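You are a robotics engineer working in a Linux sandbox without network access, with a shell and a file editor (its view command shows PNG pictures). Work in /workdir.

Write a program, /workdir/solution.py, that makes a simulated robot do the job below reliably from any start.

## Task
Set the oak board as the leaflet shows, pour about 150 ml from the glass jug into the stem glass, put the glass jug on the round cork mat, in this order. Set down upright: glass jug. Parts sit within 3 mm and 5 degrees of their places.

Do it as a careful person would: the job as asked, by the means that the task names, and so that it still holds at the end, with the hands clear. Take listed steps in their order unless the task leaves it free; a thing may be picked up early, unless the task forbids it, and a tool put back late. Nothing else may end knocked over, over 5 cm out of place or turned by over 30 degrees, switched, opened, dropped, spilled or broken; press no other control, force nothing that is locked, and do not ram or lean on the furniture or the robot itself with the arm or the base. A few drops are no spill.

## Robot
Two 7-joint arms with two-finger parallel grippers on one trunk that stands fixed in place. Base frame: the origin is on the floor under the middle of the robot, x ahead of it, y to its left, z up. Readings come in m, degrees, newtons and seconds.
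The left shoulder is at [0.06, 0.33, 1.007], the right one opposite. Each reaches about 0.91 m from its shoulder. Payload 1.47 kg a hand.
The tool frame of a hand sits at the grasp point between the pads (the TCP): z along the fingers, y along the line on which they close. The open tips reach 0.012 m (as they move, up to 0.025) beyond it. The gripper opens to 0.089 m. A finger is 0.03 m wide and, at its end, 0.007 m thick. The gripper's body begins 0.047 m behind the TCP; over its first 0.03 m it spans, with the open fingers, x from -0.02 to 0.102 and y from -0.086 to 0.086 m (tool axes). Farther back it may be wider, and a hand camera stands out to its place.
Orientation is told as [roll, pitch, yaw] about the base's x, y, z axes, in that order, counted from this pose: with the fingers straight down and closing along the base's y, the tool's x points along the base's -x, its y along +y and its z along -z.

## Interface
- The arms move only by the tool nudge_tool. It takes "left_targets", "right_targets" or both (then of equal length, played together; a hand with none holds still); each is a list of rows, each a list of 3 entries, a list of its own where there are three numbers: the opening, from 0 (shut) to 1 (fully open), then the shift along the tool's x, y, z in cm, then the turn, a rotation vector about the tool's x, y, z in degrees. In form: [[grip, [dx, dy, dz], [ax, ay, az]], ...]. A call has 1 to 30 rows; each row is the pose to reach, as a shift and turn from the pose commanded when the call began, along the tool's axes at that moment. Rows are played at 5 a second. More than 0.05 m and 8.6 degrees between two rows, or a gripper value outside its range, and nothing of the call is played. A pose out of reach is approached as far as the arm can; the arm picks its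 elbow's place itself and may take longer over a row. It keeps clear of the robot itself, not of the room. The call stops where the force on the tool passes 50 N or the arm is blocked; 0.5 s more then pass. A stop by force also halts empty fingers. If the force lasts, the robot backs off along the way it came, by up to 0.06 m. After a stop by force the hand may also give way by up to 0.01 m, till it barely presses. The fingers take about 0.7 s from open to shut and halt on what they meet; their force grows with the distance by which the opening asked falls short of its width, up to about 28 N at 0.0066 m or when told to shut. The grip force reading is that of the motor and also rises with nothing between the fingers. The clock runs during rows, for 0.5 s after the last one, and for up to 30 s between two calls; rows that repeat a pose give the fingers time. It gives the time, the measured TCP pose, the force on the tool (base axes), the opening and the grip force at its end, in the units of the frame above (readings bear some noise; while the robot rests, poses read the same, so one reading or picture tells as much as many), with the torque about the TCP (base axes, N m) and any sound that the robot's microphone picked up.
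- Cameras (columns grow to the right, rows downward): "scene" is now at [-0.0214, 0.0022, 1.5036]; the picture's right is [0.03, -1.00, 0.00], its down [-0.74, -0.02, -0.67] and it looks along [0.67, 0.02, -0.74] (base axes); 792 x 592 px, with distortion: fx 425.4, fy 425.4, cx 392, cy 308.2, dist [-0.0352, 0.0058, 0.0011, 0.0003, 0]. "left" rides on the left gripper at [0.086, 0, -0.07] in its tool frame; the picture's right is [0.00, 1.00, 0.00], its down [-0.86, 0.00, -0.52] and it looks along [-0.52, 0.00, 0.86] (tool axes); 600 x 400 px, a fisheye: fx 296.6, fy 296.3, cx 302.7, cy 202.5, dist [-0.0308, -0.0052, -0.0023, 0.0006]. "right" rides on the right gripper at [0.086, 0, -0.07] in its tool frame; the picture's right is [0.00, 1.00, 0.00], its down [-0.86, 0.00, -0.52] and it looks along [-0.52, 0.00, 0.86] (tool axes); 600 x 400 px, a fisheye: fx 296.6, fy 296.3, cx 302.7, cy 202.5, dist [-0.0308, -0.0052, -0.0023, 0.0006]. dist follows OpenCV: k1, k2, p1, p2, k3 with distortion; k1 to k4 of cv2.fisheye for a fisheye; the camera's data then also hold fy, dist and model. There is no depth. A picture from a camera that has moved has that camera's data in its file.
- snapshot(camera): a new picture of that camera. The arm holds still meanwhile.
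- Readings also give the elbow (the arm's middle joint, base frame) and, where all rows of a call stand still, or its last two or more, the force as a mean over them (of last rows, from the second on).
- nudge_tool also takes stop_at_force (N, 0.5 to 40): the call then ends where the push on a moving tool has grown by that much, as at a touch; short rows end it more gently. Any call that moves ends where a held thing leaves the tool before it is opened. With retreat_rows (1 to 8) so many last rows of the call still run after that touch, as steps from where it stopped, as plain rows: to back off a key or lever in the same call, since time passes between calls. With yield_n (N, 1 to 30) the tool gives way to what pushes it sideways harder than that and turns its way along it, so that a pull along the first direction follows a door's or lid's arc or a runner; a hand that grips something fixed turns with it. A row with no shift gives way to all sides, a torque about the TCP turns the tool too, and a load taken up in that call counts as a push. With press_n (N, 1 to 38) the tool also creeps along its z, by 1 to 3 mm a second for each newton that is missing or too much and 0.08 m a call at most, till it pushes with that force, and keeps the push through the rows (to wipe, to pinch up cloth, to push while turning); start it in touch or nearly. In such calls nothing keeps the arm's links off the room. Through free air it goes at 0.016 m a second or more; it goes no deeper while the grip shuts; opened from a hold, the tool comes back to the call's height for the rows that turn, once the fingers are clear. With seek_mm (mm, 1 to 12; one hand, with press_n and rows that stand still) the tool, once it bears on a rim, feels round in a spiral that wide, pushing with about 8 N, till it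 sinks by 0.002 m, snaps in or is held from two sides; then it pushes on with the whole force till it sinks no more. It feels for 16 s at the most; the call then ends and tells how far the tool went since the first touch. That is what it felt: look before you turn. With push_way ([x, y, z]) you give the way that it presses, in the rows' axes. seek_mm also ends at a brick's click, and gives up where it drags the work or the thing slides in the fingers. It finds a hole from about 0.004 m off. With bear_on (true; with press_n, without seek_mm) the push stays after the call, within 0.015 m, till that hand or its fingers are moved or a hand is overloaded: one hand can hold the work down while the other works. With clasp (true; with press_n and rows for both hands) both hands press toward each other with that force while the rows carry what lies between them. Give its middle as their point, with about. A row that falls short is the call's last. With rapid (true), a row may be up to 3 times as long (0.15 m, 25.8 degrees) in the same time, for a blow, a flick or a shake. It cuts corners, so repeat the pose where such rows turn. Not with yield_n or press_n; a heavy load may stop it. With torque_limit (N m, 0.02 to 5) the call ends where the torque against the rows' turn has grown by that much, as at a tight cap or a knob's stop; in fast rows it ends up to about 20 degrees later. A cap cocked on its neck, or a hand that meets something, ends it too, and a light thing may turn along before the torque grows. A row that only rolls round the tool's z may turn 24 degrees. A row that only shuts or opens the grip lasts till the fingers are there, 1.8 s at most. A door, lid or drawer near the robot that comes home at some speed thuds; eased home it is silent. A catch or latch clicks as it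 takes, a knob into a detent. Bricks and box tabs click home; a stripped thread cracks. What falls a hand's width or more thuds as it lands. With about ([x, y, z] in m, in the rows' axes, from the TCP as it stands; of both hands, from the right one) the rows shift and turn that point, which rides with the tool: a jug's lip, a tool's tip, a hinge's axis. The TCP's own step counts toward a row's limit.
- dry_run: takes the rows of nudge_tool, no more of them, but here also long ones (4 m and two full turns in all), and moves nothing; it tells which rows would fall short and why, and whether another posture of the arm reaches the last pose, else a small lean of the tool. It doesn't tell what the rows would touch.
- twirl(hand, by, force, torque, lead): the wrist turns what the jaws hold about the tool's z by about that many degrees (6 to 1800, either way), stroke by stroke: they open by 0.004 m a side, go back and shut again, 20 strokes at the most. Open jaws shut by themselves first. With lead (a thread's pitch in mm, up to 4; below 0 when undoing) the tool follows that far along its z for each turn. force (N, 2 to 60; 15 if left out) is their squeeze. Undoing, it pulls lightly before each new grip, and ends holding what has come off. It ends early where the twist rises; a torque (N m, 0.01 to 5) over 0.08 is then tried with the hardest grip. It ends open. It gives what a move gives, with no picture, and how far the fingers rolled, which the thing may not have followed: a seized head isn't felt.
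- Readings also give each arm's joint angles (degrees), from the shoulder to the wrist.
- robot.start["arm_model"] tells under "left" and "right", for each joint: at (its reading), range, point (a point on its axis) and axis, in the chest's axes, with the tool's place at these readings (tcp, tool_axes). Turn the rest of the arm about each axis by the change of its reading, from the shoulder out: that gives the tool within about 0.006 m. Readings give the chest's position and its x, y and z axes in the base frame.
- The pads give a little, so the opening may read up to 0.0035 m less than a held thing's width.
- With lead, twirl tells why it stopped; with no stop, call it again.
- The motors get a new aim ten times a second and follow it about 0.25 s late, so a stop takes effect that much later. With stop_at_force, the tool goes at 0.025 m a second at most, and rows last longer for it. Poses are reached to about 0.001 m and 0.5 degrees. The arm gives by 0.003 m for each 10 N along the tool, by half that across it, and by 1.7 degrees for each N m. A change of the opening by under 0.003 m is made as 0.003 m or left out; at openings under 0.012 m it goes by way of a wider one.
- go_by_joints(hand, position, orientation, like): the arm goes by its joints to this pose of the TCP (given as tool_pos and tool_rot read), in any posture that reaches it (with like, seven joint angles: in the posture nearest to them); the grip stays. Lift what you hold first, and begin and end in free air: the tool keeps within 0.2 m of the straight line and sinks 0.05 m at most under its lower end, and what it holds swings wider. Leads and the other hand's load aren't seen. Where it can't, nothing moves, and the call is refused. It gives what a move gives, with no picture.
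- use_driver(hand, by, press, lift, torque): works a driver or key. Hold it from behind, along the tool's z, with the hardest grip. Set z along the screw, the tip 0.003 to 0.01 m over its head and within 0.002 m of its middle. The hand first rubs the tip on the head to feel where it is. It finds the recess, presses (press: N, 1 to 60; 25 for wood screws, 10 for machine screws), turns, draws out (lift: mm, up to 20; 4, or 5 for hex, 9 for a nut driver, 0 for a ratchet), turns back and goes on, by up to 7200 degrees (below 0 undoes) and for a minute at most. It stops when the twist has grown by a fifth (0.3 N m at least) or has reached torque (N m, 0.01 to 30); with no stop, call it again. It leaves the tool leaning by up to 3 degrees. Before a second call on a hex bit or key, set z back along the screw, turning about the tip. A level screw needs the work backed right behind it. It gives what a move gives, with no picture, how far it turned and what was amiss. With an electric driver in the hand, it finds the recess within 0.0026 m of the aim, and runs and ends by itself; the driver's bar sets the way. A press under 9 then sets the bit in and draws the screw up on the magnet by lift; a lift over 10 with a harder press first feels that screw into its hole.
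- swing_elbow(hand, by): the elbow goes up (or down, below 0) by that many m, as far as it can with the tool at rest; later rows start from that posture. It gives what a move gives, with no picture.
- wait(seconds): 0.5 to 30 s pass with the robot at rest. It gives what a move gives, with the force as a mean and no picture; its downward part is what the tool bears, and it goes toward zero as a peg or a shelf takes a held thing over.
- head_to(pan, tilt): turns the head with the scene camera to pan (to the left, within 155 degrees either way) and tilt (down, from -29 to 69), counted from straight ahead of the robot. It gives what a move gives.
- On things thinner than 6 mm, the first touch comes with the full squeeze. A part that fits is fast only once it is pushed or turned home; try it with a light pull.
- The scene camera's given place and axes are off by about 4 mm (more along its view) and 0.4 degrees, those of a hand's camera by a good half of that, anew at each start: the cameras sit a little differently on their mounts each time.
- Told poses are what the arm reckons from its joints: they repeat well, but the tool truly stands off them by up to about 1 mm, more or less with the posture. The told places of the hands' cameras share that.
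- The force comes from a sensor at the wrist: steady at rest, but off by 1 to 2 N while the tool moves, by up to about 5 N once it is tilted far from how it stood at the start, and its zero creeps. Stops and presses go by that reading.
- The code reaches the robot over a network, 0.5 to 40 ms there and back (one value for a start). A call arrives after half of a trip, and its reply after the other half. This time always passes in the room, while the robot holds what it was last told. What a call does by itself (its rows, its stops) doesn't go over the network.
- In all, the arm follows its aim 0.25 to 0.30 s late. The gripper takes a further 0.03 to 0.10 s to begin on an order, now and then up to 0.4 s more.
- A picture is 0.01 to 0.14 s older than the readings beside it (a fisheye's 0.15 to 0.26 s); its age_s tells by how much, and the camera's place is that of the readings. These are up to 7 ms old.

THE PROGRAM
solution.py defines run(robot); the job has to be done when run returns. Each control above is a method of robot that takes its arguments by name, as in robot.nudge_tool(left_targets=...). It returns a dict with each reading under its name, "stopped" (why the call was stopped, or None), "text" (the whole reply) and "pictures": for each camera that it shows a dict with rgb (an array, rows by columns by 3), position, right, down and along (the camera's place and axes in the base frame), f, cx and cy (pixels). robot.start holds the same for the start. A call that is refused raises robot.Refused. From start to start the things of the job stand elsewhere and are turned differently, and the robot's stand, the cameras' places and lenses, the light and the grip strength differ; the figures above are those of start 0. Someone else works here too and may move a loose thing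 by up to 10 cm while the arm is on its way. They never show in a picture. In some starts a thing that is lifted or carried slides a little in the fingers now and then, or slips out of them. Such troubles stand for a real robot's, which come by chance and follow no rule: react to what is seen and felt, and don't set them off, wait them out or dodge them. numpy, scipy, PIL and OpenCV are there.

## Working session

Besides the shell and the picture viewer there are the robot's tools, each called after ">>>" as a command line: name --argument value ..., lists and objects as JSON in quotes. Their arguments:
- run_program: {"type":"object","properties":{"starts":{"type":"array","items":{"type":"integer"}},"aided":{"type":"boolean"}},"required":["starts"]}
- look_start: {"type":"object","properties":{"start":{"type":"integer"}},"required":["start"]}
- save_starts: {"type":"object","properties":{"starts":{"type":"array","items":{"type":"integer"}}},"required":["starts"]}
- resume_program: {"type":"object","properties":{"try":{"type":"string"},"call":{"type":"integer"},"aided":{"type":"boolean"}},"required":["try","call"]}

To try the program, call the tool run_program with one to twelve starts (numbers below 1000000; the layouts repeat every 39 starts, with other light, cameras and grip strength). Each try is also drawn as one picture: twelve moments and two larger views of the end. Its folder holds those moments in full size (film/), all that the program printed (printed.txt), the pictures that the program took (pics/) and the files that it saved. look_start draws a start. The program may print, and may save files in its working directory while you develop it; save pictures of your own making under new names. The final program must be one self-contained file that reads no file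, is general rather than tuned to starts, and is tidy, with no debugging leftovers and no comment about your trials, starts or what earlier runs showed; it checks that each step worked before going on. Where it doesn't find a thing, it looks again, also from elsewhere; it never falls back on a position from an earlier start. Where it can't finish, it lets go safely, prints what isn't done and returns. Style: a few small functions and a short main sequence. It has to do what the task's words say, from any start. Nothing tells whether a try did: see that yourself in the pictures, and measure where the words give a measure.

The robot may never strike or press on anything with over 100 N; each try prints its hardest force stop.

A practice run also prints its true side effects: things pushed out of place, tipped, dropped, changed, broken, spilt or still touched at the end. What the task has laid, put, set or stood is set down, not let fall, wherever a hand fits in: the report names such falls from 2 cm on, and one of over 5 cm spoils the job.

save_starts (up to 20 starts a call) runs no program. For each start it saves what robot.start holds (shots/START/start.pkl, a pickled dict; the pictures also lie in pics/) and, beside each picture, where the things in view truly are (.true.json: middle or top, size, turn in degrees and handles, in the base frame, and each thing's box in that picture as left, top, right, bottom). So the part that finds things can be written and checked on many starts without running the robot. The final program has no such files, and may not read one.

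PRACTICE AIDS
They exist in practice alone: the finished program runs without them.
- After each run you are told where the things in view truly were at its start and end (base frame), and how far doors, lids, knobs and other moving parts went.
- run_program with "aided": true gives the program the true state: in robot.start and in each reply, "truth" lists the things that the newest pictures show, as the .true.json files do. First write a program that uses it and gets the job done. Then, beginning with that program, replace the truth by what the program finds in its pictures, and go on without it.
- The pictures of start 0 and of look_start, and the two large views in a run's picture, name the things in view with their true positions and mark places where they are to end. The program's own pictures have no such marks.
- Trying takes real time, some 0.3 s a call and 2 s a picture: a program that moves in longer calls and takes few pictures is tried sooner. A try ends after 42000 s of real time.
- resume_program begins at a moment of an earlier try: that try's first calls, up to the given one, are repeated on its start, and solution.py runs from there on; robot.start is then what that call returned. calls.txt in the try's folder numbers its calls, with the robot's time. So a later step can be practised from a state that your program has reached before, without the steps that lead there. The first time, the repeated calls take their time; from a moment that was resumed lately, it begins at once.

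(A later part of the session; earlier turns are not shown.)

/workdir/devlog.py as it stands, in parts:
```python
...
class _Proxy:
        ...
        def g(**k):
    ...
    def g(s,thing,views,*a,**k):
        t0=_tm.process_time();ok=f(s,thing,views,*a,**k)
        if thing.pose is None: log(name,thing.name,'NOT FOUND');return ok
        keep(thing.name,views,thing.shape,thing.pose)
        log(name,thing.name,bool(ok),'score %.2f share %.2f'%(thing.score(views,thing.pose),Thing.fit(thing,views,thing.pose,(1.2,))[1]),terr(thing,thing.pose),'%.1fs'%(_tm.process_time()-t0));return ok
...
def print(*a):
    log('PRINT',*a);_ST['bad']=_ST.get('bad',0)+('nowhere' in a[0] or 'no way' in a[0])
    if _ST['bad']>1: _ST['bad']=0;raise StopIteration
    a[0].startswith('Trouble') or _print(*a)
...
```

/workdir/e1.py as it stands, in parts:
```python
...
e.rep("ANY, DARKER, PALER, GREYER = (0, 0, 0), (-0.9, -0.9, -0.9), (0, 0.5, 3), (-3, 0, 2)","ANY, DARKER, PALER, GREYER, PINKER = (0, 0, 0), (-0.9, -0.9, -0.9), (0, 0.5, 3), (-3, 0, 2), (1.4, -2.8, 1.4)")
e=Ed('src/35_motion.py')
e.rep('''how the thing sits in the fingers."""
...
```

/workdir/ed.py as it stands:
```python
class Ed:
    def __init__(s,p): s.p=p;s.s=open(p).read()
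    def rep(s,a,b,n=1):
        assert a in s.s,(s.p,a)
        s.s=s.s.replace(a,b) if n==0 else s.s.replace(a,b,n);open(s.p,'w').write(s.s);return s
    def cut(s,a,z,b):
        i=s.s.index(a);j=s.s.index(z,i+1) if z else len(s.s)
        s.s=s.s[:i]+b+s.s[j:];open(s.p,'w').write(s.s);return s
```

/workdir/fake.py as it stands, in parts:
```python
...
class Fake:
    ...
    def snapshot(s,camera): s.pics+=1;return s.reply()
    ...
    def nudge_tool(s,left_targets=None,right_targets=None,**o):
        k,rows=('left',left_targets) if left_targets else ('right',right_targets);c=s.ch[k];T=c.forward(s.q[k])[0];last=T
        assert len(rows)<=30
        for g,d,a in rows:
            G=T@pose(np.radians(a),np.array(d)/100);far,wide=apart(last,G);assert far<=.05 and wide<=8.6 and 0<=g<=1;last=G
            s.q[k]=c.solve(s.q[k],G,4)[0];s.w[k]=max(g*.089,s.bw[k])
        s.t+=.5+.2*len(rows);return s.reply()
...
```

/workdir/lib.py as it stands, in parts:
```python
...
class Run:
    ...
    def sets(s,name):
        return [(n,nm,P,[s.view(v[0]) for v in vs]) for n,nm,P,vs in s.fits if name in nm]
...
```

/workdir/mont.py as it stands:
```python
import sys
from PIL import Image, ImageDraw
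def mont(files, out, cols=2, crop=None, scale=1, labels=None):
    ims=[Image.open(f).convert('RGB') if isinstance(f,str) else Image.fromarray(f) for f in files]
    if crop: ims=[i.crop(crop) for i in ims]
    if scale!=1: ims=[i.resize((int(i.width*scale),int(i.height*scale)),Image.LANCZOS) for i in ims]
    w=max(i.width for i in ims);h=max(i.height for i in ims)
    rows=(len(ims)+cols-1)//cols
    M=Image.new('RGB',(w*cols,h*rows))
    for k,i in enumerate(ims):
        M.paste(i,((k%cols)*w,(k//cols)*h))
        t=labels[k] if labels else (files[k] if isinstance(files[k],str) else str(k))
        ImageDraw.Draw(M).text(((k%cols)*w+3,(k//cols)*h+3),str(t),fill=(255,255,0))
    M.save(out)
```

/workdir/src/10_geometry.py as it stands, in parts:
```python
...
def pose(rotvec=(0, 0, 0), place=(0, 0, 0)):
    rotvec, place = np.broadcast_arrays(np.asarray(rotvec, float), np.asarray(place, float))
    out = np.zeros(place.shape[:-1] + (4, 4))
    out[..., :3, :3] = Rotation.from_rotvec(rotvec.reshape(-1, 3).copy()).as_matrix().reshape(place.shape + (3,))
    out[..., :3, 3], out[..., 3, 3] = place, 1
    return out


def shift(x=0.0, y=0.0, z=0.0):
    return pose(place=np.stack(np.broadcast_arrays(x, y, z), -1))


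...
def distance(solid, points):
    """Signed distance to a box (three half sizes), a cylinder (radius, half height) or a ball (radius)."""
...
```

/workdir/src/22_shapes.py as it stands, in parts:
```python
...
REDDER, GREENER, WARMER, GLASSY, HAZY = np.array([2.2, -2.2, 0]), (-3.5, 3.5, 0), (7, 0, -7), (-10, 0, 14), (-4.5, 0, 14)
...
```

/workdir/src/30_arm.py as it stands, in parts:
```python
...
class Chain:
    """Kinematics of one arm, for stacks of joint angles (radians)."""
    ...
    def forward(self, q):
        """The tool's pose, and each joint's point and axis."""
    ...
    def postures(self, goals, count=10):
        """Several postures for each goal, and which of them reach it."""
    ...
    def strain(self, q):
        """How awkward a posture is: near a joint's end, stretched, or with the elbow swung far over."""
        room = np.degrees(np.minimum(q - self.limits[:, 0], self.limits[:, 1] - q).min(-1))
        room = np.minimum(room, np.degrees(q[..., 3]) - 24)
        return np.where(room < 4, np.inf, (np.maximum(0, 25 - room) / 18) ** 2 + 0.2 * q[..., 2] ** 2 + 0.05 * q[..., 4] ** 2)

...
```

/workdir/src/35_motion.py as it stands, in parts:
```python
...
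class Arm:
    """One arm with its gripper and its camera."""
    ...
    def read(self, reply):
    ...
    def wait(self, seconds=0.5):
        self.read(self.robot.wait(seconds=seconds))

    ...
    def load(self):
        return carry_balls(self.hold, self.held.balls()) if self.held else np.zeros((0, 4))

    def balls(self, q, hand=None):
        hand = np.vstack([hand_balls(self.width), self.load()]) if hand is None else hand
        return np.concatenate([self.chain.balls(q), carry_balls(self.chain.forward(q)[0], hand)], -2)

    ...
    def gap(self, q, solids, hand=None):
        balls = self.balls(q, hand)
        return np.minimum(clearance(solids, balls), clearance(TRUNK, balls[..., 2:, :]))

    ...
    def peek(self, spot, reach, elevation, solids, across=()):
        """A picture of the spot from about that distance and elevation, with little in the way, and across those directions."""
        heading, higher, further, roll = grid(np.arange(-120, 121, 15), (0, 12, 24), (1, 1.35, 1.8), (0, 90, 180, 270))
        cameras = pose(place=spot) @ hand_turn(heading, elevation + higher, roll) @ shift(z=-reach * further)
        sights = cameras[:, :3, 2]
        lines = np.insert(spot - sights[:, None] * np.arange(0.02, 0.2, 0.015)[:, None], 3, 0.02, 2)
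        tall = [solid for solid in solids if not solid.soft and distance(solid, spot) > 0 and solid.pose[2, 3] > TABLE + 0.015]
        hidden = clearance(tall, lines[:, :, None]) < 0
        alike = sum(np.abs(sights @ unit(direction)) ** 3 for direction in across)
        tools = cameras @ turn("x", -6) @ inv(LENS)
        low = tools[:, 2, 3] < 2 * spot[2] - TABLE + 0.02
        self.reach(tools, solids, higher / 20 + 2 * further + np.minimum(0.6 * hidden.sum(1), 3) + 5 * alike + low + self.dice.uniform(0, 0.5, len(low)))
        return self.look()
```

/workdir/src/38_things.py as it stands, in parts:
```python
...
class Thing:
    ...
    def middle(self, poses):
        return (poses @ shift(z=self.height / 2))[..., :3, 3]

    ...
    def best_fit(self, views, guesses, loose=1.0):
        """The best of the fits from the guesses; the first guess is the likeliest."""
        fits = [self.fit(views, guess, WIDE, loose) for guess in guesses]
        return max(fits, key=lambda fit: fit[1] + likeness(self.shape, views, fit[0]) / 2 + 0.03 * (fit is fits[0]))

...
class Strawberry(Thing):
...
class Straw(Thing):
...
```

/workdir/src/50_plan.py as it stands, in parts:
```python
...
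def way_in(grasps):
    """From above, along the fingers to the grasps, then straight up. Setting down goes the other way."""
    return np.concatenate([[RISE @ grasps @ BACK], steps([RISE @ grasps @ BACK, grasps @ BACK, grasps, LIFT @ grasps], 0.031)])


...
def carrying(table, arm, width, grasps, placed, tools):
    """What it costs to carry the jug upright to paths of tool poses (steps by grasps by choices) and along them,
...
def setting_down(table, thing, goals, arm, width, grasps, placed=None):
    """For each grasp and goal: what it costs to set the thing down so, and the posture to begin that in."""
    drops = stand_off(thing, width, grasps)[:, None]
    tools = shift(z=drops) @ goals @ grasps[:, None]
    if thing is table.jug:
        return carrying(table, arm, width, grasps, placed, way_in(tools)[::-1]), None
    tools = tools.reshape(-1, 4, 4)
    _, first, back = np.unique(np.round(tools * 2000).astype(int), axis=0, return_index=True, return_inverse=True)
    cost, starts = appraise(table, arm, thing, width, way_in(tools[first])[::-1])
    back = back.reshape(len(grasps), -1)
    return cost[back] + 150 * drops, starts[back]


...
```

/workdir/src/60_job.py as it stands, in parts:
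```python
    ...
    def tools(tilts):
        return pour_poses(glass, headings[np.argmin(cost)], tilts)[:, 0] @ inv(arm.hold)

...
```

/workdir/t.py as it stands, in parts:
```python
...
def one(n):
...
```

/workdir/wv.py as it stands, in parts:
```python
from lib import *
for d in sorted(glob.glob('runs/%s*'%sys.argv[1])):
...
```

View /workdir/start0/pics/000_scene.png

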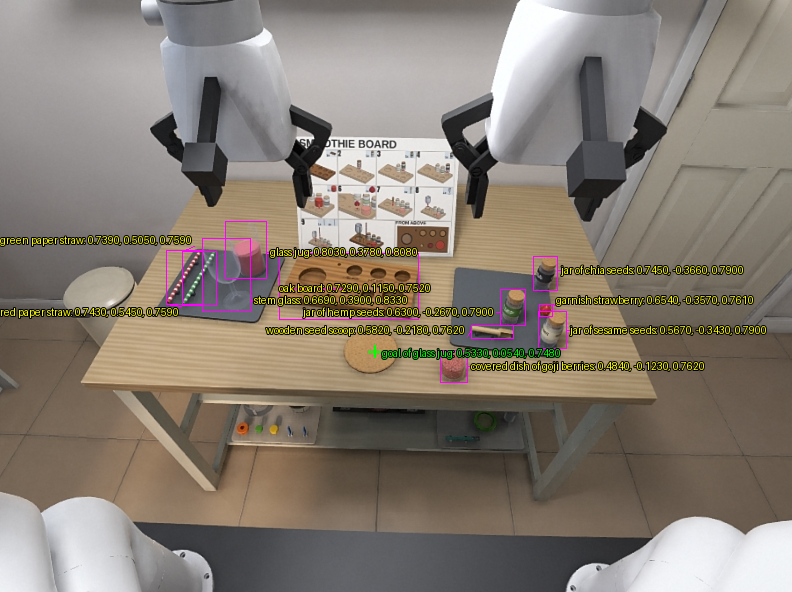

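```bash
cd /workdir && (timeout 3000 python3 t.py 3 7 8 10 11 17 23 25 29 30 35 36 38 > t.out 2>&1 &) ; grep -h "squeeze asked [67]" runs/*/log.txt | sed 's/^\[[0-9 ]*\] squeeze //' | sort | uniq -c | sort -k5,5n | awk '{printf "%s/%s/%s x%s; ",$3,$5,$7,$1}'; echo; grep -h "squeeze asked 2" runs/*/log.txt | sed 's/^\[[0-9 ]*\] squeeze //' | sort | uniq -c | sort -k5,5n | awk '{printf "%s/%s/%s x%s; ",$3,$5,$7,$1}'; sleep 240; cat t.out
```

```text
6.8/6.1/16.9 x1; 6.8/6.4/0.1 x1; 6.9/6.4/16.5 x1; 6.7/6.8/0.1 x1; 7.0/6.8/0.0 x1; 6.9/7.0/0.8 x1; 7.0/7.0/0.2 x1; 7.0/7.0/0.5 x1; 7.0/7.0/0.8 x1; 7.0/7.0/0.9 x1; 7.2/7.0/0.1 x1; 7.2/7.0/0.8 x1; 7.2/7.0/0.6 x2; 6.9/7.2/1.7 x1; 7.0/7.2/0.4 x1; 7.0/7.2/1.0 x1; 7.0/7.2/1.3 x1; 7.0/7.2/1.4 x1; 6.9/7.3/0.0 x1; 7.2/7.3/1.0 x1; 7.0/7.5/0.1 x1; 7.0/7.5/0.4 x1; 7.0/7.5/0.5 x1; 7.0/7.5/0.6 x1; 7.0/7.5/1.0 x1; 7.2/7.5/0.2 x1; 7.2/7.5/0.6 x1; 7.2/7.5/1.2 x1; 7.0/7.5/0.0 x2; 7.2/7.5/0.0 x2; 7.2/7.5/0.1 x4; 6.6/7.7/0.1 x1; 6.9/7.7/0.5 x1; 7.0/7.7/0.0 x1; 7.2/7.7/0.3 x1; 7.2/7.7/0.5 x1; 7.2/7.7/0.7 x1; 7.0/7.7/0.1 x2; 6.9/7.8/0.9 x1; 7.0/7.8/0.2 x1; 7.0/7.8/0.3 x1; 7.0/7.8/0.6 x1; 7.2/7.8/0.1 x1; 7.2/7.8/0.7 x1; 7.2/7.8/0.9 x1; 7.0/7.8/0.1 x3; 7.2/7.8/0.0 x3; 7.2/7.9/0.1 x1; 7.2/7.9/0.8 x1; 7.2/7.9/2.1 x1; 7.0/8.1/0.2 x1; 7.0/8.1/0.3 x1; 7.2/8.1/0.0 x1; 7.2/8.1/0.1 x1; 7.2/8.1/0.5 x1; 6.9/8.2/0.3 x1; 7.0/8.2/0.2 x1; 7.0/8.2/0.4 x1; 7.2/8.2/0.3 x1; 7.2/8.2/0.8 x1; 
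27.0/27.5/1.1 x1; 27.5/27.5/1.1 x1; 27.5/27.8/1.0 x1; 27.5/27.9/0.2 x1; 28.0/27.9/0.1 x1; 28.0/28.1/1.4 x1; 28.0/28.4/0.1 x1; 28.5/28.4/0.1 x1; 28.5/28.4/0.8 x1; 28.5/28.4/0.9 x1; 28.0/28.5/0.1 x1; 28.0/28.5/1.2 x1; 28.5/28.5/0.0 x1; 28.0/28.6/0.6 x1; 28.5/28.6/0.5 x1; 28.5/28.8/0.1 x1; 28.5/28.9/0.4 x1; 28.5/28.9/0.5 x1; 28.5/28.9/0.0 x2; 3 [424s 76p cpu 34] ses:r1.2 hem:r1.2 chi:r1.3 goj:r1.2 str:r3.4 sco:r1.4 TROUBLE no free way for the left arm ['face', 'put', 'set_down', '__init__', 'peek', 'reach', 'jump']
7 [63s 14p cpu 5] ses:r1.4 TROUBLE no free way for the left arm ['put', 'set_down', '__init__', 'peek', 'reach', 'jump']
8 [903s 172p cpu 74] ses:r1.8 hem:r1.2 chi:r1.2 goj:r1.2 str:r3.5 sco:r1.3 gla:l1.5 red:l3.1 gre:l1.5 jug(6):l2.8* jug:l3.4 
10 [803s 162p cpu 59] ses:r1.2 hem:r1.3 chi:r1.2 goj:r1.2 str:r3.4 sco:r1.3 gla:l3.0* red:l3.0 gre:l1.4 jug:l2.7 
11 [895s 172p cpu 67] ses:r2.1 hem:r1.4 chi:r1.3 goj:r1.2 str:l3.9 sco:r1.3 gla:l2.8* red:l3.0 gre:l1.5 jug(14):l2.7* jug:l2.7 
17 [758s 152p cpu 54] ses:r1.3 hem:r1.2 chi:r1.2 goj:r1.2 str:r3.4 sco:r1.3 gla:l1.5 red:l3.0 gre:l1.4 jug(6):l2.8* TROUBLE no free way for the right arm ['pour', 'fetch', 'set_down', '__init__', 'peek', 'reach', 'jump']
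23 [892s 172p cpu 76] ses:r1.2 hem:r1.2 chi:r1.3 goj:r1.2 str:r4.0 sco:r1.3 gla:l2.1 red:l3.1 gre:l1.5 jug(16):l2.7* jug:l2.7 
25 [424s 76p cpu 30] ses:r1.2 hem:r1.2 chi:r1.2 goj:r1.2 str:r3.4 sco:r1.3 TROUBLE no free way for the left arm ['face', 'put', 'set_down', '__init__', 'peek', 'reach', 'jump']
```

```bash
cd /workdir && sleep 100; cat t.out | tail -5; cat > dbg.py <<'E'
import sys;sys.argv=[sys.argv[0]]+sys.argv[1:]
src=open('t.py').read().split("if __name__")[0];exec(src)
np.set_printoptions(precision=3,suppress=True,linewidth=200)
j=Arm.jump
def jump(a,P,S):
    try: return j(a,P,S)
    except Trouble:
        pickle.dump((a.side,a.q,a.width,np.array(P),S,_G[0]),open('/tmp/fail%s.pkl'%sys.argv[1],'wb'));raise
Arm.jump=jump
r0=Arm.reach;_G=[0]
def reach(a,g,S,c=0.): _G[0]=(g,c);return r0(a,g,S,c)
Arm.reach=reach
print(one(int(sys.argv[1])))
side,q,w,P,S,(g,c)=pickle.load(open('/tmp/fail%s.pkl'%sys.argv[1],'rb'))
print(side,np.degrees(q).round(),len(P));print(np.degrees(P).round())
E
python3 dbg.py 7 & python3 dbg.py 3; wait
```

```text
29 [902s 172p cpu 66] ses:r1.2 hem:r1.2 chi:r1.2 goj:r1.2 str:r3.4 sco:r1.3 gla:l2.2 red:l3.6 gre:l1.5 jug(6):l2.7* jug:l2.8 
30 [898s 172p cpu 62] ses:r1.2 hem:r1.2 chi:r1.2 goj:r1.2 str:r3.5 sco:r1.3 gla:l1.5 red:l3.2 gre:l1.4 jug(7):l2.7* jug:l2.7 
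35 [885s 172p cpu 79] ses:r1.2 hem:r1.2 chi:r1.2 goj:r1.2 str:r3.4 sco:r1.3 gla:l2.5 red:l3.0 gre:l1.4 jug(10):l2.7* jug:l4.6 
36 [419s 76p cpu 42] ses:r1.2 hem:r1.2 chi:r1.2 goj:r1.2 str:r3.4 sco:r1.6 TROUBLE no free way for the left arm ['face', 'put', 'set_down', '__init__', 'peek', 'reach', 'jump']
38 [769s 152p cpu 54] ses:r1.2 hem:r1.3 chi:r1.2 goj:r1.2 str:r3.4 sco:r1.3 gla:l2.8* red:l3.4 gre:l1.5 jug(7):l1.5 TROUBLE no free way for the right arm ['pour', 'put_aside', '<genexpr>', 'set_down', '__init__', 'peek', 'reach', 'jump']
7 [63s 14p cpu 5] ses:r1.4 TROUBLE no free way for the left arm ['put', 'set_down', '__init__', 'peek', 'reach', 'reach', 'jump', 'jump']
left [-18. -10.  -5. 106.  -1.  84.  22.] 0
[]
3 [424s 76p cpu 29] ses:r1.2 hem:r1.2 chi:r1.3 goj:r1.2 str:r3.4 sco:r1.4 TROUBLE no free way for the left arm ['face', 'put', 'set_down', '__init__', 'peek', 'reach', 'reach', 'jump', 'jump']
left [-26. -10.   3. 106.   0.  84. 111.] 1
[[102.  36. -36. 118. -67.  59.  61.]]
```

```bash
cd /workdir && cat > q.py <<'E'
from lib import *
for n in (7,3):
    side,q0,w,P,S,(g,c)=pickle.load(open('/tmp/fail%d.pkl'%n,'rb'))
    st=pickle.load(open(f'shots/{n}/start.pkl','rb'));a=Arm.__new__(Arm);a.chain=Chain(st,side);a.width=w;a.held=None;a.q=q0
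    print('shoulder',a.chain.forward(q0)[1][1],'goal mean',g[:,:3,3].mean(0))
    for cnt in (4,12):
        q,r=a.chain.postures(g,cnt);f=np.isfinite(a.chain.strain(q))&r
        hard=[s for s in S if not s.soft];gp=a.gap(q[f],hard)
        print(n,len(g),r.any(1).sum(),f.any(1).sum(),(gp>0).sum(),(gp>.03).sum(), 'trunk',(a.gap(q[f],[])>.03).sum())
E
sed -i 's/^from lib import \*/from lib import *\nimport __main__;__main__.Solid=Solid/' q.py; python3 q.py; python3 - <<'E'
import json
for s in range(39):
    T={x['name']:x for x in json.load(open(f'/workdir/shots/{s}/pics/000_scene.true.json'))['things']}
    print(s,[round(v,2) for v in T['oak board']['centre'][:2]],end='; ')
E
```

```text
shoulder [0.06  0.33  1.007] goal mean [ 0.783 -0.039  0.845]
7 612 246 240 18 0 trunk 870
7 612 247 243 56 0 trunk 2572
shoulder [0.06  0.33  1.007] goal mean [0.539 0.018 0.847]
3 612 451 448 133 17 trunk 1679
3 612 451 450 392 49 trunk 5002
0 [0.73, 0.12]; 1 [0.78, -0.02]; 2 [0.73, 0.05]; 3 [0.61, 0.02]; 4 [0.67, -0.01]; 5 [0.67, -0.06]; 6 [0.68, -0.01]; 7 [0.77, -0.04]; 8 [0.7, 0.01]; 9 [0.62, -0.04]; 10 [0.64, -0.04]; 11 [0.73, 0.12]; 12 [0.63, 0.1]; 13 [0.6, 0.04]; 14 [0.67, -0.03]; 15 [0.57, 0.01]; 16 [0.67, -0.08]; 17 [0.65, -0.01]; 18 [0.63, 0.12]; 19 [0.61, 0.03]; 20 [0.62, 0.12]; 21 [0.78, 0.06]; 22 [0.64, 0.1]; 23 [0.68, -0.01]; 24 [0.61, 0.02]; 25 [0.67, 0.07]; 26 [0.72, 0.07]; 27 [0.73, 0.12]; 28 [0.56, 0.01]; 29 [0.7, 0.02]; 30 [0.67, -0.1]; 31 [0.66, 0.11]; 32 [0.63, -0.08]; 33 [0.71, 0.01]; 34 [0.66, 0.0]; 35 [0.62, -0.03]; 36 [0.5, -0.01]; 37 [0.73, 0.1]; 38 [0.64, 0.08]; 
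```

```bash
cd /workdir && cat >> q.py <<'E'
    q,r=a.chain.postures(g,4);f=np.isfinite(a.chain.strain(q))&r;B=a.balls(q[f]);print('n solids',len(hard))
    for i,s in enumerate(hard):
        d=distance(s,B[...,:3])-B[...,3];k=(d.min(1)<.03)
        if k.mean()>.15: print(i,s.pose[:3,3],np.round(s.half,3),'%.2f'%k.mean(),np.bincount(d[k].argmin(1)).argsort()[::-1][:3])
E
python3 q.py
```

```text
shoulder [0.06  0.33  1.007] goal mean [ 0.783 -0.039  0.845]
7 612 246 240 18 0 trunk 870
7 612 247 243 56 0 trunk 2572
n solids 78
0 [1.2  0.   0.54] [1.  1.  0.2] 0.37 [ 5 36 19]
9 [ 0.6   -0.052  0.744] [0.06  0.004] 0.18 [19 43 36]
10 [ 0.774 -0.039  0.752] [0.16  0.08  0.012] 0.47 [ 6 23 43]
13 [0.724 0.27  0.808] [0.036 0.06 ] 0.18 [45 44 46]
14 [0.724 0.27  0.858] [0.038 0.01 ] 0.17 [ 5 44 45]
42 [0.624 0.328 0.875] [0.034 0.042] 0.22 [ 5  4 46]
47 [ 0.413 -0.105  1.083] [0.07] 0.24 [4 5 3]
48 [ 0.465 -0.061  1.04 ] [0.06] 0.37 [ 4  5 46]
49 [ 0.517 -0.018  0.998] [0.075] 0.58 [ 5  4 46]
50 [0.568 0.026 0.956] [0.075] 0.75 [ 5 41 46]
51 [ 0.8   -0.031  0.856] [0.04] 0.46 [25  8  6]
52 [ 0.759 -0.048  0.864] [0.025] 0.39 [ 6 25 23]
53 [ 0.733 -0.053  0.869] [0.025] 0.44 [41  6 25]
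54 [ 0.706 -0.04   0.877] [0.024] 0.60 [41 40 38]
55 [ 0.728 -0.022  0.874] [0.034] 0.71 [41  6 23]
56 [ 0.704 -0.004  0.882] [0.04] 0.81 [41 25  8]
57 [0.794 0.014 0.864] [0.025] 0.37 [23  8  6]
58 [0.786 0.038 0.869] [0.025] 0.40 [23 41  8]
59 [0.76  0.055 0.877] [0.024] 0.54 [41 40 21]
60 [0.756 0.027 0.874] [0.034] 0.68 [41 23  6]
61 [0.729 0.039 0.882] [0.04] 0.79 [41 25  8]
62 [0.742 0.002 0.874] [0.034] 0.70 [41 23  6]
63 [ 0.748 -0.001  0.966] [0.034] 0.46 [36 19 43]
64 [0.724 0.013 0.937] [0.024] 0.58 [41 36 19]
65 [0.709 0.022 0.843] [0.036] 0.77 [41 40  8]
66 [0.683 0.037 0.893] [0.058] 0.88 [41 25  8]
67 [0.633 0.066 0.908] [0.058] 0.81 [41 44  5]
68 [0.591 0.09  0.921] [0.063] 0.75 [ 5 41 45]
71 [ 0.814 -0.039  0.818] [0.022] 0.18 [25  8 23]
72 [ 0.814 -0.039  0.825] [0.022] 0.20 [25  8  7]
73 [ 0.814 -0.039  0.832] [0.022] 0.22 [25  8  6]
74 [ 0.814 -0.039  0.839] [0.022] 0.22 [25  8  6]
75 [ 0.814 -0.039  0.846] [0.022] 0.22 [25  8  6]
76 [ 0.814 -0.039  0.853] [0.022] 0.22 [25  8  6]
77 [ 0.814 -0.039  0.86 ] [0.022] 0.22 [25  8 23]
shoulder [0.06  0.33  1.007] goal mean [0.539 0.018 0.847]
3 612 451 448 133 17 trunk 1679
3 612 451 450 392 49 trunk 5002
n solids 77
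0 [1.2  0.   0.54] [1.  1.  0.2] 0.33 [ 5 43 46]
9 [0.431 0.    0.744] [0.06  0.004] 0.16 [43 19 36]
10 [0.61  0.017 0.752] [0.16  0.08  0.012] 0.31 [ 6 23 25]
13 [0.601 0.305 0.808] [0.036 0.06 ] 0.17 [ 5 45 44]
14 [0.601 0.305 0.858] [0.038 0.01 ] 0.16 [ 5 44 45]
41 [0.487 0.282 0.876] [0.034 0.042] 0.26 [ 5 41 45]
46 [ 0.302 -0.072  1.194] [0.07] 0.27 [2 4 3]
47 [ 0.336 -0.021  1.142] [0.06] 0.36 [4 2 3]
48 [0.371 0.029 1.091] [0.075] 0.50 [4 2 5]
49 [0.405 0.08  1.04 ] [0.075] 0.52 [5 4 2]
50 [0.555 0.033 0.835] [0.026] 0.27 [25  8  7]
51 [0.555 0.062 0.854] [0.025] 0.37 [ 6 23 25]
52 [0.557 0.086 0.868] [0.025] 0.36 [ 6 23  8]
53 [0.544 0.106 0.891] [0.024] 0.40 [41 23 35]
54 [0.537 0.086 0.884] [0.034] 0.49 [ 6 23 41]
55 [0.518 0.098 0.906] [0.04] 0.55 [41 23 19]
56 [0.527 0.029 0.854] [0.025] 0.41 [23  6  8]
57 [0.503 0.023 0.868] [0.025] 0.43 [23  6  8]
58 [0.481 0.034 0.891] [0.024] 0.48 [41 35 18]
59 [0.5   0.044 0.884] [0.034] 0.55 [23  6 35]
60 [0.486 0.06  0.906] [0.04] 0.59 [41 19 36]
61 [0.518 0.065 0.884] [0.034] 0.53 [23  6 41]
62 [0.461 0.114 0.832] [0.034] 0.38 [41 43 40]
63 [0.47  0.107 0.87 ] [0.024] 0.39 [41 43 25]
64 [0.524 0.06  0.932] [0.036] 0.46 [36 19 18]
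65 [0.481 0.098 0.934] [0.058] 0.61 [41 19 36]
66 [0.449 0.125 0.976] [0.058] 0.49 [41  5 19]
67 [0.422 0.149 1.012] [0.063] 0.47 [ 5 41  4]
73 [0.572 0.018 0.846] [0.011] 0.17 [25  8 23]
74 [0.572 0.018 0.855] [0.011] 0.17 [25  8 23]
75 [0.572 0.018 0.865] [0.011] 0.15 [25  8 40]
76 [0.572 0.018 0.875] [0.011] 0.15 [25  8 40]
```

```bash
cd /workdir && python3 - <<'E'
from ed import Ed
Ed('src/50_plan.py').rep('''    if thing is table.jug:
        return carrying(table, arm, width, grasps, placed, way_in(tools)[::-1]), None
''','''    across = 2 * np.maximum(0, 0.2 + arm.outward * tools[..., 1, 2])  # the other hand needs room to watch
    if thing is table.jug:
        return across + carrying(table, arm, width, grasps, placed, way_in(tools)[::-1]), None
''').rep("return cost[back] + 150 * drops, starts[back]","return across + cost[back] + 150 * drops, starts[back]")
Ed('src/35_motion.py').rep("(0, 12, 24), (1, 1.35, 1.8), (0","(0, 12, 24), (1, 1.35, 1.8, 2.4), (0")
E
timeout 560 python3 t.py 3 7 17 25 36 38
```

```text
3 [898s 172p cpu 78] ses:r1.2 hem:r1.2 chi:r1.3 goj:r1.2 str:r3.8 sco:r1.8 gla:l3.3 red:l3.6 gre:l2.0 jug(8):l2.8* jug:l3.4 
7 [898s 172p cpu 69] ses:r1.4 hem:r1.3 chi:r1.3 goj:r1.3 str:r4.0 sco:r1.5 gla:l2.8* red:l4.0 gre:l1.5 jug(5):l3.8* jug:l3.4 
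17 [883s 172p cpu 77] ses:r1.3 hem:r1.2 chi:r1.2 goj:r1.3 str:r3.8 sco:r1.4 gla:l1.5 red:l3.3 gre:l1.6 jug(19):l1.5 jug:l4.7 
25 [913s 172p cpu 74] ses:r1.2 hem:r1.2 chi:r1.2 goj:r1.3 str:r3.8 sco:r1.5 gla:l2.8* red:l3.2 gre:l1.7 jug(12):l2.8* jug:l5.1 
36 [904s 172p cpu 82] ses:r1.2 hem:r1.2 chi:r1.2 goj:r1.3 str:r3.8 sco:r1.9 gla:l2.8* red:l3.0 gre:l1.5 jug(11):l2.8* jug:l3.9 
38 [902s 172p cpu 65] ses:r1.2 hem:r1.3 chi:r1.2 goj:r1.3 str:r3.8 sco:r1.7 gla:l2.8* red:l3.2 gre:l1.7 jug(4):l3.5 jug:l3.5 
```

```bash
cd /workdir && for f in runs/03[345]*/log.txt runs/02[5-9]*/log.txt runs/03[012]*/log.txt; do r=$(grep -A1 "squeeze asked [67]" $f | grep -v '^--' | sed 's/^\[\([0-9]*\) [0-9]*\] squeeze asked /\1:/;s/ got /\//;s/ F /\//;s/^\[.*closed.*/OK;/' | cut -c1-22 | tr '\n' ' '); [ -n "$r" ] && echo "${f:5:13} $r"; done; ls runs/035_start127; grep -c . runs/035_start127/calls.txt; sed -n 100,103p runs/035_start127/calls.txt | cut -c1-200; cat exp3.py | head -60
```

```text
033_start117/ 800:7.2/7.0/0.8 OK; 1008:7.2/7.8/0.0 1011:7.0/7.8/0.2 1014:7.0/7.0/0.9 OK; 
033_start119/ 818:7.2/7.5/0.2 821:7.0/7.5/0.6 OK; 1047:7.2/8.2/0.8 OK; 
033_start122/ 1036:7.2/7.0/0.6 OK; 1131:7.2/7.8/0.1 1134:7.0/7.8/0.3 1137:7.0/7.0/0.5 OK; 1232:7.2/7.8/0.0 1235:7.0/7.8/0.6 OK; 1276:7.2/7.8/0.7 OK; 1317:7.2/8.1/0.1 1320:7.0/7.8/0.1 1323:7.0/7.8/0.1 1326:6.9/7.8/0.9 OK; 1379:7.2/7.0/0.1 1382:7.0/7.0/0.8 OK; 
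033_start127/ 878:7.2/7.7/0.5 OK; 957:7.2/7.7/0.3 960:7.0/6.8/0.0 963:7.0/7.7/0.0 966:6.9/7.3/0.0 969:6.8/6.4/0.1 972:6.7/6.8/0.1 975:6.6/7.7/0.1 [977 1367] PRINT Troub 1059:7.2/7.9/0.1 1062:7.0/7.7/0.1 1065:7.0/7.7/0.1 1068:6.9/7.7/0.5 OK; 
033_start132/ 933:7.2/7.5/0.1 936:7.0/7.2/1.3 OK; 1026:7.2/7.5/0.0 1029:7.0/7.5/0.1 1032:7.0/7.2/1.4 OK; 1113:7.2/7.5/0.1 1116:7.0/7.5/0.4 1119:7.0/7.2/1.0 OK; 1384:7.2/7.5/0.6 OK; 1475:7.2/7.5/1.2 OK; 1522:7.2/7.5/0.1 1525:7.0/7.5/0.5 OK; 1593:7.2/7.5/0.0 1596:7.0/7.5/0.0 1599:7.0/7.5/1.0 OK; 1692:7.2/7.5/0.1 1695:7.0/7.5/0.0 1698:7.0/7.2/0.4 1701:6.9/7.2/1.7 OK; 
033_start148/ 917:7.2/7.0/0.6 OK; 1032:7.2/7.8/0.0 1035:7.0/7.8/0.1 1038:7.0/7.0/0.2 1041:6.9/7.0/0.8 OK; 1086:7.2/8.1/0.5 OK; 1315:7.2/7.8/0.9 OK; 
035_start119/ 193:7.2/8.2/0.3 196:7.0/8.2/0.2 199:7.0/8.2/0.4 202:6.9/8.2/0.3 205:6.8/6.1/16.9 OK; 
035_start127/ 239:7.2/7.9/0.8 OK; 375:7.2/7.3/1.0 OK; 593:7.2/7.7/0.7 OK; 708:7.2/7.9/2.1 OK; 
035_start132/ 190:7.2/8.1/0.0 193:7.0/8.1/0.2 196:7.0/8.1/0.3 199:6.9/6.4/16.5 OK; 
calls.txt
film
film.png
log.pkl
log.txt
pics
printed.txt
solution.py
1077
100 343.6 s wait
101 345.4 s go_by_joints
102 346.4 s wait
103 346.4 s snapshot

def run(robot):
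    arm=Arm(robot,'left');out=[]
    arm.move(shift(0.5,0.2,1.0)@hand_turn(0,80))
    def measure(w):
        v=arm.look();v.free[:]=1;res=[]
        d=(FULL_OPENING-w)/2;dz=tip_reach(w)-tip_reach(FULL_OPENING)
        out.append((w,arm.width,v.n))
    for w in (0.020,0.0085,0.02,0.0085,0.02,0.0085,0.02,0.007,0.02,0.007,0.02,0.007,0.0055,0.0075,0.0055,0.0045,0.02,0.006,0.02,0.006,0.01,0.006,0.04,0.027,0.04,0.027,0.04,0.027,0.025,0.023):
        arm.grip(w);log('ask',w,'read',arm.width,_ST['last']['left_finger_force'])
        if w<0.009: measure(w)
    _pk.dump((out,arm.lens),open('grip.pkl','wb'))
    cmd=arm.tool.copy();rng=np.random.default_rng(0)
    for pitch in (80,20):
      arm.move(shift(0.6,0.1,0.95)@hand_turn(-30,pitch));arm.wait();cmd=arm.tool.copy()
      for i in range(16):
        d=np.array([0,0,0.004*(-1)**i])+(rng.normal(0,0.0007,3)*(1,1,0) if i>=8 else 0)
        rows=[[0.3,list(100*cmd[:3,:3].T@d*t),[0,0,0]] for t in (.25,.5,.75,1)]
        cmd=pose(place=d)@cmd
        arm.read(robot.nudge_tool(left_targets=rows));a=1000*(arm.tool-cmd)[:3,3];arm.wait()
        log('step',1000*d,'err',a,'settled',1000*(arm.tool-cmd)[:3,3],np.degrees(rotvec_of(arm.tool@inv(cmd))))grep: runs/02[5-9]*/log.txt: No such file or directory
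```

```bash
cd /workdir && cat runs/035_start119/printed.txt | head -20; grep -n -A14 "squeeze asked 6.8" runs/035_start119/log.txt | cut -c1-170; grep -n -A14 "squeeze asked 6.9" runs/035_start132/log.txt | cut -c1-170; grep -A14 "def close_on" runs/033_start119/solution.py; ls runs
```

```text
FAILED face scoop
FAILED put red straw
FAILED put green straw
FAILED put jug
Done.
71:[205 490] squeeze asked 6.8 got 6.1 F 16.9
72-[206 490] closed 6.1 F 16.9
73-[220 510] anchor 3 [-0.3 -0.7  0.6] [0.  0.  0.2] 0.62
74-[223 515] anchor 1 [ 0.2 -0.5  1.4] [ 0.   0.1 -0.1] 0.80
75-[226 518] anchor 1 [ 0.2 -0.5  1.3] [ 0.   0.1 -0.1] 0.78
76-[229 520] anchor 1 [ 0.1 -0.5  1.2] [ 0.   0.  -0.2] 0.81
77-[229 520] watch [-0.2  7.1 -1.6] 1.1deg sh 0.54 err [-0.1  5.2 -1.7] tilt 1.1/1 slid [ 0. -1.  1.]
78-[229 520] ADOPT
79-[244 543] anchor 3 [ 0.  -1.   0.7] [-0. -0. -0.] 0.67
80-[247 546] anchor 1 [ 0.2 -0.8  1.7] [ 0.   0.1 -0.1] 0.81
81-[250 548] anchor 1 [ 0.1 -0.8  1.6] [ 0.   0.1 -0.1] 0.81
82-[253 551] anchor 1 [ 0.4 -0.5  1.2] [ 0.   0.1 -0.1] 0.81
83-[253 551] watch [ 0.9 -0.5 -0.5] 0.5deg sh 0.56 err [-0.7  4.9 -1.8] tilt 0.6/1 slid [-0. -0.  1.]
84-[258 557] anchor 1 [ 0.1 -0.6  1.3] [ 0.   0.  -0.1] 0.81
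85-[261 560] anchor 1 [-0.1 -0.7  1.4] [ 0.   0.  -0.1] 0.82
70:[199 440] squeeze asked 6.9 got 6.4 F 16.5
71-[200 440] closed 6.4 F 16.5
72-[214 460] anchor 3 [ 0.3 -1.2 -0.3] [-0. -0.  0.] 0.59
73-[218 477] anchor 1 [-0.3 -0.5  0.2] [0.  0.1 0.1] 0.79
74-[221 483] anchor 1 [-0.3 -0.5  0.3] [0.  0.1 0.1] 0.80
75-[226 494] anchor 1 [-0.3 -1.1  0.1] [-0.   0.   0.1] 0.78
76-[226 494] watch [-0.6  4.3 -0.3] 0.7deg sh 0.44 err [-1.   2.6 -0.2] tilt 0.6/1 slid [0. 0. 2.]
77-[226 494] ADOPT
78-[240 512] anchor 3 [ 0.3 -1.1 -0.4] [-0.  -0.   0.1] 0.56
79-[245 523] anchor 1 [-0.6 -0.4  0.2] [0.  0.1 0. ] 0.86
80-[250 535] anchor 1 [ 0.2 -0.9 -0.4] [-0.1 -0.   0.1] 0.92
81-[255 548] anchor 1 [-0.7 -0.8 -0.1] [0.  0.  0.1] 0.83
82-[255 548] watch [ 7.9 -4.6  1. ] 1.5deg sh 0.46 err [3.3 0.2 0. ] tilt 1.5/1 slid [-0. -1.  1.]
83-[255 548] ADOPT
84-[271 575] anchor 3 [ 0.3 -1.3 -0.3] [-0. -0. -0.] 0.60
    def close_on(self, thing, width, grasp):
        """Grip a thing; a soft one step by step, until the fingers just feel it. The pads centre it between them."""
        for squeeze in thing.squeezes:
            self.grip(max(0, width - squeeze))
            self.wait()
            if self.squeeze > 0.45 and abs(self.width - width) < 0.002 + width / 10:
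                off = inv(self.tool) @ thing.pose @ grasp
                self.held, self.hold = thing, pose(rotvec_of(off) * (0, 1, 0), off[:3, 3] * (1, 0, 1)) @ inv(grasp)
                return
            self.grip(max(width, self.width) + SLACK)
        raise Trouble(f"the fingers did not find the {thing.name}")

    def check_hold(self, view):
        """Correct from the hand's own view how the thing sits in the fingers."""
        if self.held.props:
003_start15
004_start15
005_start15
006_start14
006_start15
006_start21
007_start0
007_start10
008_start11
008_start16
008_start17
008_start2
008_start21
008_start22
008_start3
008_start31
008_start32
008_start36
008_start7
008_start8
009_start1
010_start15
011_start10
012_start10
013_start10
013_start15
014_start10
015_start10
016_start10
017_start15
018_start100
018_start40
018_start41
018_start47
018_start50
018_start55
018_start70
018_start71
019_start5
019_start8
020_start5
020_start8
021_start10
021_start16
021_start5
021_start8
022_start10
022_start16
022_start5
022_start8
023_start10
023_start15
023_start21
023_start5
024_start0
024_start1
024_start10
024_start15
024_start16
024_start2
024_start22
024_start3
024_start31
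024_start32
024_start5
024_start8
025_start2
026_start2
027_start2
028_start2
029_start22
030_start2
031_start2
032_start15
032_start22
032_start3
032_start32
033_start117
033_start119
033_start122
033_start127
033_start132
033_start148
034_start119
034_start127
034_start132
035_start119
035_start127
035_start132
```

```bash
cd /workdir; for r in 014 015 016 017; do echo == $r; cat runs/${r}_*/log.txt | grep -i "ask\|squeez" | sed 's/^\[[0-9 ]*\] //' | tr '\n' ';' | cut -c1-1500; echo; done; sed -n 186,194p runs/035_start119/calls.txt
```

```text
== 014
ask 0.02 read 0.02 0.2;ask 0.0085 read 0.0078 0.0;ask 0.02 read 0.02 0.1;ask 0.0085 read 0.0078 0.0;ask 0.02 read 0.0196 0.1;ask 0.0085 read 0.0096 0.1;ask 0.02 read 0.0204 0.0;ask 0.007 read 0.0067 0.0;ask 0.02 read 0.02 0.0;ask 0.007 read 0.0059 0.1;ask 0.02 read 0.02 0.0;ask 0.007 read 0.0059 0.0;ask 0.0055 read 0.0059 0.0;ask 0.0075 read 0.0059 0.0;ask 0.0055 read 0.0059 0.1;ask 0.0045 read 0.0059 0.0;ask 0.02 read 0.0204 0.1;ask 0.006 read 0.0063 0.1;ask 0.02 read 0.0196 0.0;ask 0.006 read 0.0052 0.1;ask 0.01 read 0.01 0.0;ask 0.006 read 0.0059 0.1;ask 0.04 read 0.04 0.0;ask 0.027 read 0.0266 0.0;ask 0.04 read 0.04 0.0;ask 0.027 read 0.0266 0.1;ask 0.04 read 0.04 0.0;ask 0.027 read 0.0266 0.0;ask 0.025 read 0.0241 0.1;ask 0.023 read 0.0241 0.0;

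== 015

== 016

== 017

186 462.5 s wait
187 464.3 s nudge_tool
188 468.1 s nudge_tool
189 469.1 s wait
190 469.1 s snapshot
191 472.8 s nudge_tool
192 474.1 s nudge_tool
193 475.2 s wait
194 476.6 s nudge_toolcat: 'runs/015_*/log.txt': No such file or directory
cat: 'runs/016_*/log.txt': No such file or directory
cat: 'runs/017_*/log.txt': No such file or directory
```

```bash
cd /workdir && for r in 015 016 017; do echo == $r; cat runs/${r}_*/printed.txt | cut -c1-400 | head -30; done; tail -32 runs/016_*/solution.py
```

```text
== 015
7.5 0.0078 0.5 None None
7.5 0.007 1.2 None None
7.2 0.007 1.0 None None
7.2 0.007 1.5 None None
7 0.007 1.6 None None
7 0.007 1.5 None None
7 0.007 1.1 None None
6.8 0.007 2.2 None None
6.8 0.007 1.5 None None
6.8 0.007 1.2 None None
6.6 0.007 1.5 None None
6.6 0.007 2.1 None None
== 016
20 6.8 0.007 0.5 None None
20 6.8 0.007 1.2 None None
20 6.8 0.007 1.0 None None
13 6.4 0.007 1.5 None None
13 6.4 0.007 1.6 None None
13 6.2 0.0048 15.6 None None
13 6.2 0.0059 0.1 None None
13 6 0.0059 0.1 None None
13 6 0.0059 0.1 None None
13 6 0.0059 0.1 None None
13 5.8 0.0063 0.1 None None
13 5.8 0.0067 0.0 None None
13 5.5 0.0056 0.1 None None
13 5.5 0.0052 1.6 None None
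13 6.8 0.0059 0.0 None None
== 017
28.5 0.0284 0.0 0.1 None None
28 0.0284 0.1 0.1 None None
28 0.0284 0.1 0.0 None None
27.5 0.0276 0.5 1.0 None None
27.5 0.028 0.7 0.7 None None
27 0.0272 1.9 1.7 None None
27 0.0276 0.7 0.8 None None
27 0.0272 1.2 1.7 None None
26.5 0.0272 2.1 2.2 None None
26.5 0.0264 0.0 0.0 None stopped in row 3 (right hand): the held thing left the tool; the commanded pose is now the measured one
26 0.0264 0.1 0.1 None None
26 0.0264 0.0 0.1 None None
25.5 0.0256 0.3 0.1 None None
25 0.0256 0.3 0.1 None None
24.5 0.0252 1.7 1.4 None None
24 0.0248 1.6 2.3 None None
import numpy as np
def run(robot):
    def g(w):
        return robot.nudge_tool(left_targets=[[w/0.089,[0,0,0],[0,0,0]]]*3)
    for a,w in ((20,6.8),(20,6.8),(20,6.8),(13,6.4),(13,6.4),(13,6.2),(13,6.2),(13,6),(13,6),(13,6),(13,5.8),(13,5.8),(13,5.5),(13,5.5),(13,6.8)):
        g(a/1000);r=g(w/1000)
        print(a,w,r['left_width'],r['left_finger_force'],r.get('sound'),r['stopped'])
    robot.snapshot(camera='left');g(0.02);robot.snapshot(camera='left')
```

```bash
cd /workdir && grep -n "plan red\|follow red" runs/035_start119/log.txt | head -4 | cut -c1-170; cat > solution.py <<'E'
import numpy as np
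from scipy.spatial.transform import Rotation as R
def run(robot):
    rot=R.from_euler('xyz',robot.start['left_tool_rot'],degrees=True).as_matrix()@np.diag([-1,1,-1])
    def g(w,d=(0,0,0),a=(0,0,0),n=3):
        return robot.nudge_tool(left_targets=[[w/89,[x/10*min(1,(i+1)/2) for x in d],[x*min(1,(i+1)/2) for x in a]] for i in range(n)])
    def z():
        return [np.array(x['centre'])*1000 for x in robot.snapshot(camera='left')['truth'] if 'red paper' in x['name']][0]
    z0=z();up=rot.T@(0,0,1)
    for off in (0,0.5,-1.0,-0.5):
        g(14,(0,off,0));f0=np.array(robot.wait(seconds=1)['left_mean force']);s='off %.1f: '%off
        for i,w in enumerate((7.6,7.4,7.4,7.2,7.2)):
            r=g(w);r1=robot.wait(seconds=.5);r2=robot.wait(seconds=1)
            s+='%.1f>%.1f/%.1f F%.1f,%.1f,%.1f y%.1f; '%(w,1000*r['left_width'],1000*r2['left_width'],r['left_finger_force'],r1['left_finger_force'],r2['left_finger_force'],(rot.T@(np.array(r2['left_mean force'])-f0))[1])
            if i in(0,4):
                g(w,3*up);s+='LIFT%s '%np.round(z()-z0);g(w,-3*up)
            g((14,20)[i%2])
        print(s)
E
```

```text
63:[184 455] follow red straw True score 0.79 share 0.54 err [0.4 0.6 0. ] tilt 90.2/90 0.1s
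65:[184 455] plan red straw cost 4.03 left 0.008 pitch 30 camup -0.9 z 0.088 [-20.  19.  19. 114. -66.  46.  58.] 2.0s
66:[190 469] follow red straw True score 0.62 share 0.61 err [0.5 0.7 0. ] tilt 89.8/90 0.0s
133:[457 777] follow red straw True score 0.79 share 0.52 err [ 0.   0.3 -0.1] tilt 90.2/90 0.1s
```

>>> resume_program --try "035_start119" --call 191 --aided true

```text
start 119: the program ran to its end; ended at 610 s after 113 calls; force stops 0; side effects: none; picture: runs/036_start119/film.png
truly, at the start (base frame, m): oak board middle [0.731, 0.051, 0.752], turned -88.0 degrees; stem glass middle [0.646, 0.323, 0.833], turned -158.0 degrees; jar of sesame seeds middle [0.634, -0.211, 0.79], turned -2.0 degrees; jar of hemp seeds middle [0.595, -0.068, 0.76], turned 178.0 degrees; jar of chia seeds middle [0.7, -0.25, 0.79], turned -90.0 degrees; covered dish of goji berries middle [0.54, -0.383, 0.767], turned -72.0 degrees; garnish strawberry middle [0.662, -0.151, 0.761], turned -148.0 degrees; wooden seed scoop middle [0.53, -0.221, 0.762], turned 89.0 degrees; red paper straw middle [0.642, 0.495, 0.759], turned -68.0 degrees; green paper straw middle [0.657, 0.458, 0.759], turned -68.0 degrees; glass jug middle [0.771, 0.373, 0.808], turned -68.0 degrees; round cork mat top [0.554, 0.029, 0.748], turned -110.0 degrees
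truly, at the end (base frame, m): oak board middle [0.731, 0.051, 0.752], turned -88.0 degrees; stem glass middle [0.728, 0.151, 0.835], turned -178.0 degrees; jar of sesame seeds middle [0.634, -0.211, 0.79], turned -2.0 degrees; jar of hemp seeds middle [0.595, -0.068, 0.76], turned 178.0 degrees; jar of chia seeds middle [0.7, -0.25, 0.79], turned -90.0 degrees; covered dish of goji berries middle [0.54, -0.383, 0.767], turned -72.0 degrees; garnish strawberry middle [0.662, -0.151, 0.761], turned -148.0 degrees; wooden seed scoop middle [0.53, -0.221, 0.762], turned 89.0 degrees; red paper straw middle [0.642, 0.495, 0.759], turned -68.0 degrees; green paper straw middle [0.657, 0.459, 0.759], turned -68.0 degrees; glass jug middle [0.771, 0.374, 0.808], turned -68.0 degrees; round cork mat top [0.554, 0.029, 0.748], turned -110.0 degrees; dark grey board middle [0.679, 0.402, 0.749], turned -158.0 degrees
off 0.0: 7.6>7.5/7.5 F0.1,0.3,0.1 y0.5; LIFT[0. 1. 1.] 7.4>7.5/7.5 F0.6,0.0,0.2 y0.3; 7.4>7.1/7.1 F1.4,1.5,1.2 y0.7; 7.2>7.5/7.5 F2.4,2.7,2.0 y0.3; 7.2>7.5/7.5 F1.8,1.9,2.0 y0.2; LIFT[0. 0. 3.] 
off 0.5: 7.6>7.5/7.1 F1.4,0.8,0.4 y-1.2; LIFT[1. 0. 4.] 7.4>7.5/7.5 F1.3,1.5,1.6 y-0.1; 7.4>7.5/7.5 F2.2,2.2,2.2 y-0.1; 7.2>7.5/7.5 F2.0,1.6,2.1 y-0.2; 7.2>8.2/8.2 F1.7,1.9,1.5 y-0.2; LIFT[0. 0. 2.] 
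off -1.0: 7.6>7.5/7.5 F1.1,0.9,1.0 y1.1; LIFT[0. 1. 4.] 7.4>7.5/7.5 F2.1,1.6,1.9 y0.5; 7.4>7.5/7.5 F1.9,1.1,1.6 y0.4; 7.2>8.2/8.2 F1.1,1.2,1.5 y0.3; 7.2>8.2/8.2 F1.0,0.8,1.3 y0.3; LIFT[0. 1. 3.] 
off -0.5: 7.6>8.2/8.2 F0.6,1.6,0.6 y0.0; LIFT[0. 1. 2.] 7.4>7.5/7.5 F1.5,0.8,1.0 y-0.1; 7.4>8.2/8.2 F1.3,1.0,1.7 y-0.1; 7.2>8.2/8.2 F0.9,0.9,1.0 y0.6; 7.2>8.2/8.2 F0.4,0.1,0.6 y0.2; LIFT[-1.  1.  2.]
```

```bash
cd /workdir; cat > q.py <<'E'
from lib import *
for r in sorted(glob.glob('runs/03[35]_*')):
    R=Run(r[5:]);out=[]
    for t in (Straw('red straw',REDDER),Straw('green straw',GREENER),Strawberry('strawberry')):
        for n,nm,P,V in R.sets('ref '+t.name)[:3]:
            a=t.best_fit(V,(P,shift(z=-.015)@P),.3);b=t.best_fit(V,(shift(z=.015)@P,P),.3)
            out.append('%s %.0f/%.0f'%(t.name[0],1000*(t.middle(a[0])-t.middle(P))[2],1000*(t.middle(b[0])-t.middle(P))[2]))
    print(r[5:],'; '.join(out))
E
python3 q.py
```

```text
033_start117 r -0/-0; g -1/-1; s 0/0
033_start119 r -1/-1; g -1/-1; s -0/-0
033_start122 r -1/-1; r -0/-0; r -1/-1; g 0/0; s -0/-0
033_start127 r -1/-1; g -1/-1; s 0/0
033_start132 r -1/-1; r 0/0; r -0/15; g -1/-1; g 1/1; g -2/13; s -0/-0
033_start148 r -1/-1; r 0/0; r -1/-1; g -0/-0; s 0/0; s 0/0
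035_start119 r -2/-2
035_start127 r -2/-2; r -2/-2; g -1/-1; g -1/-1
035_start132 r -2/-2
```

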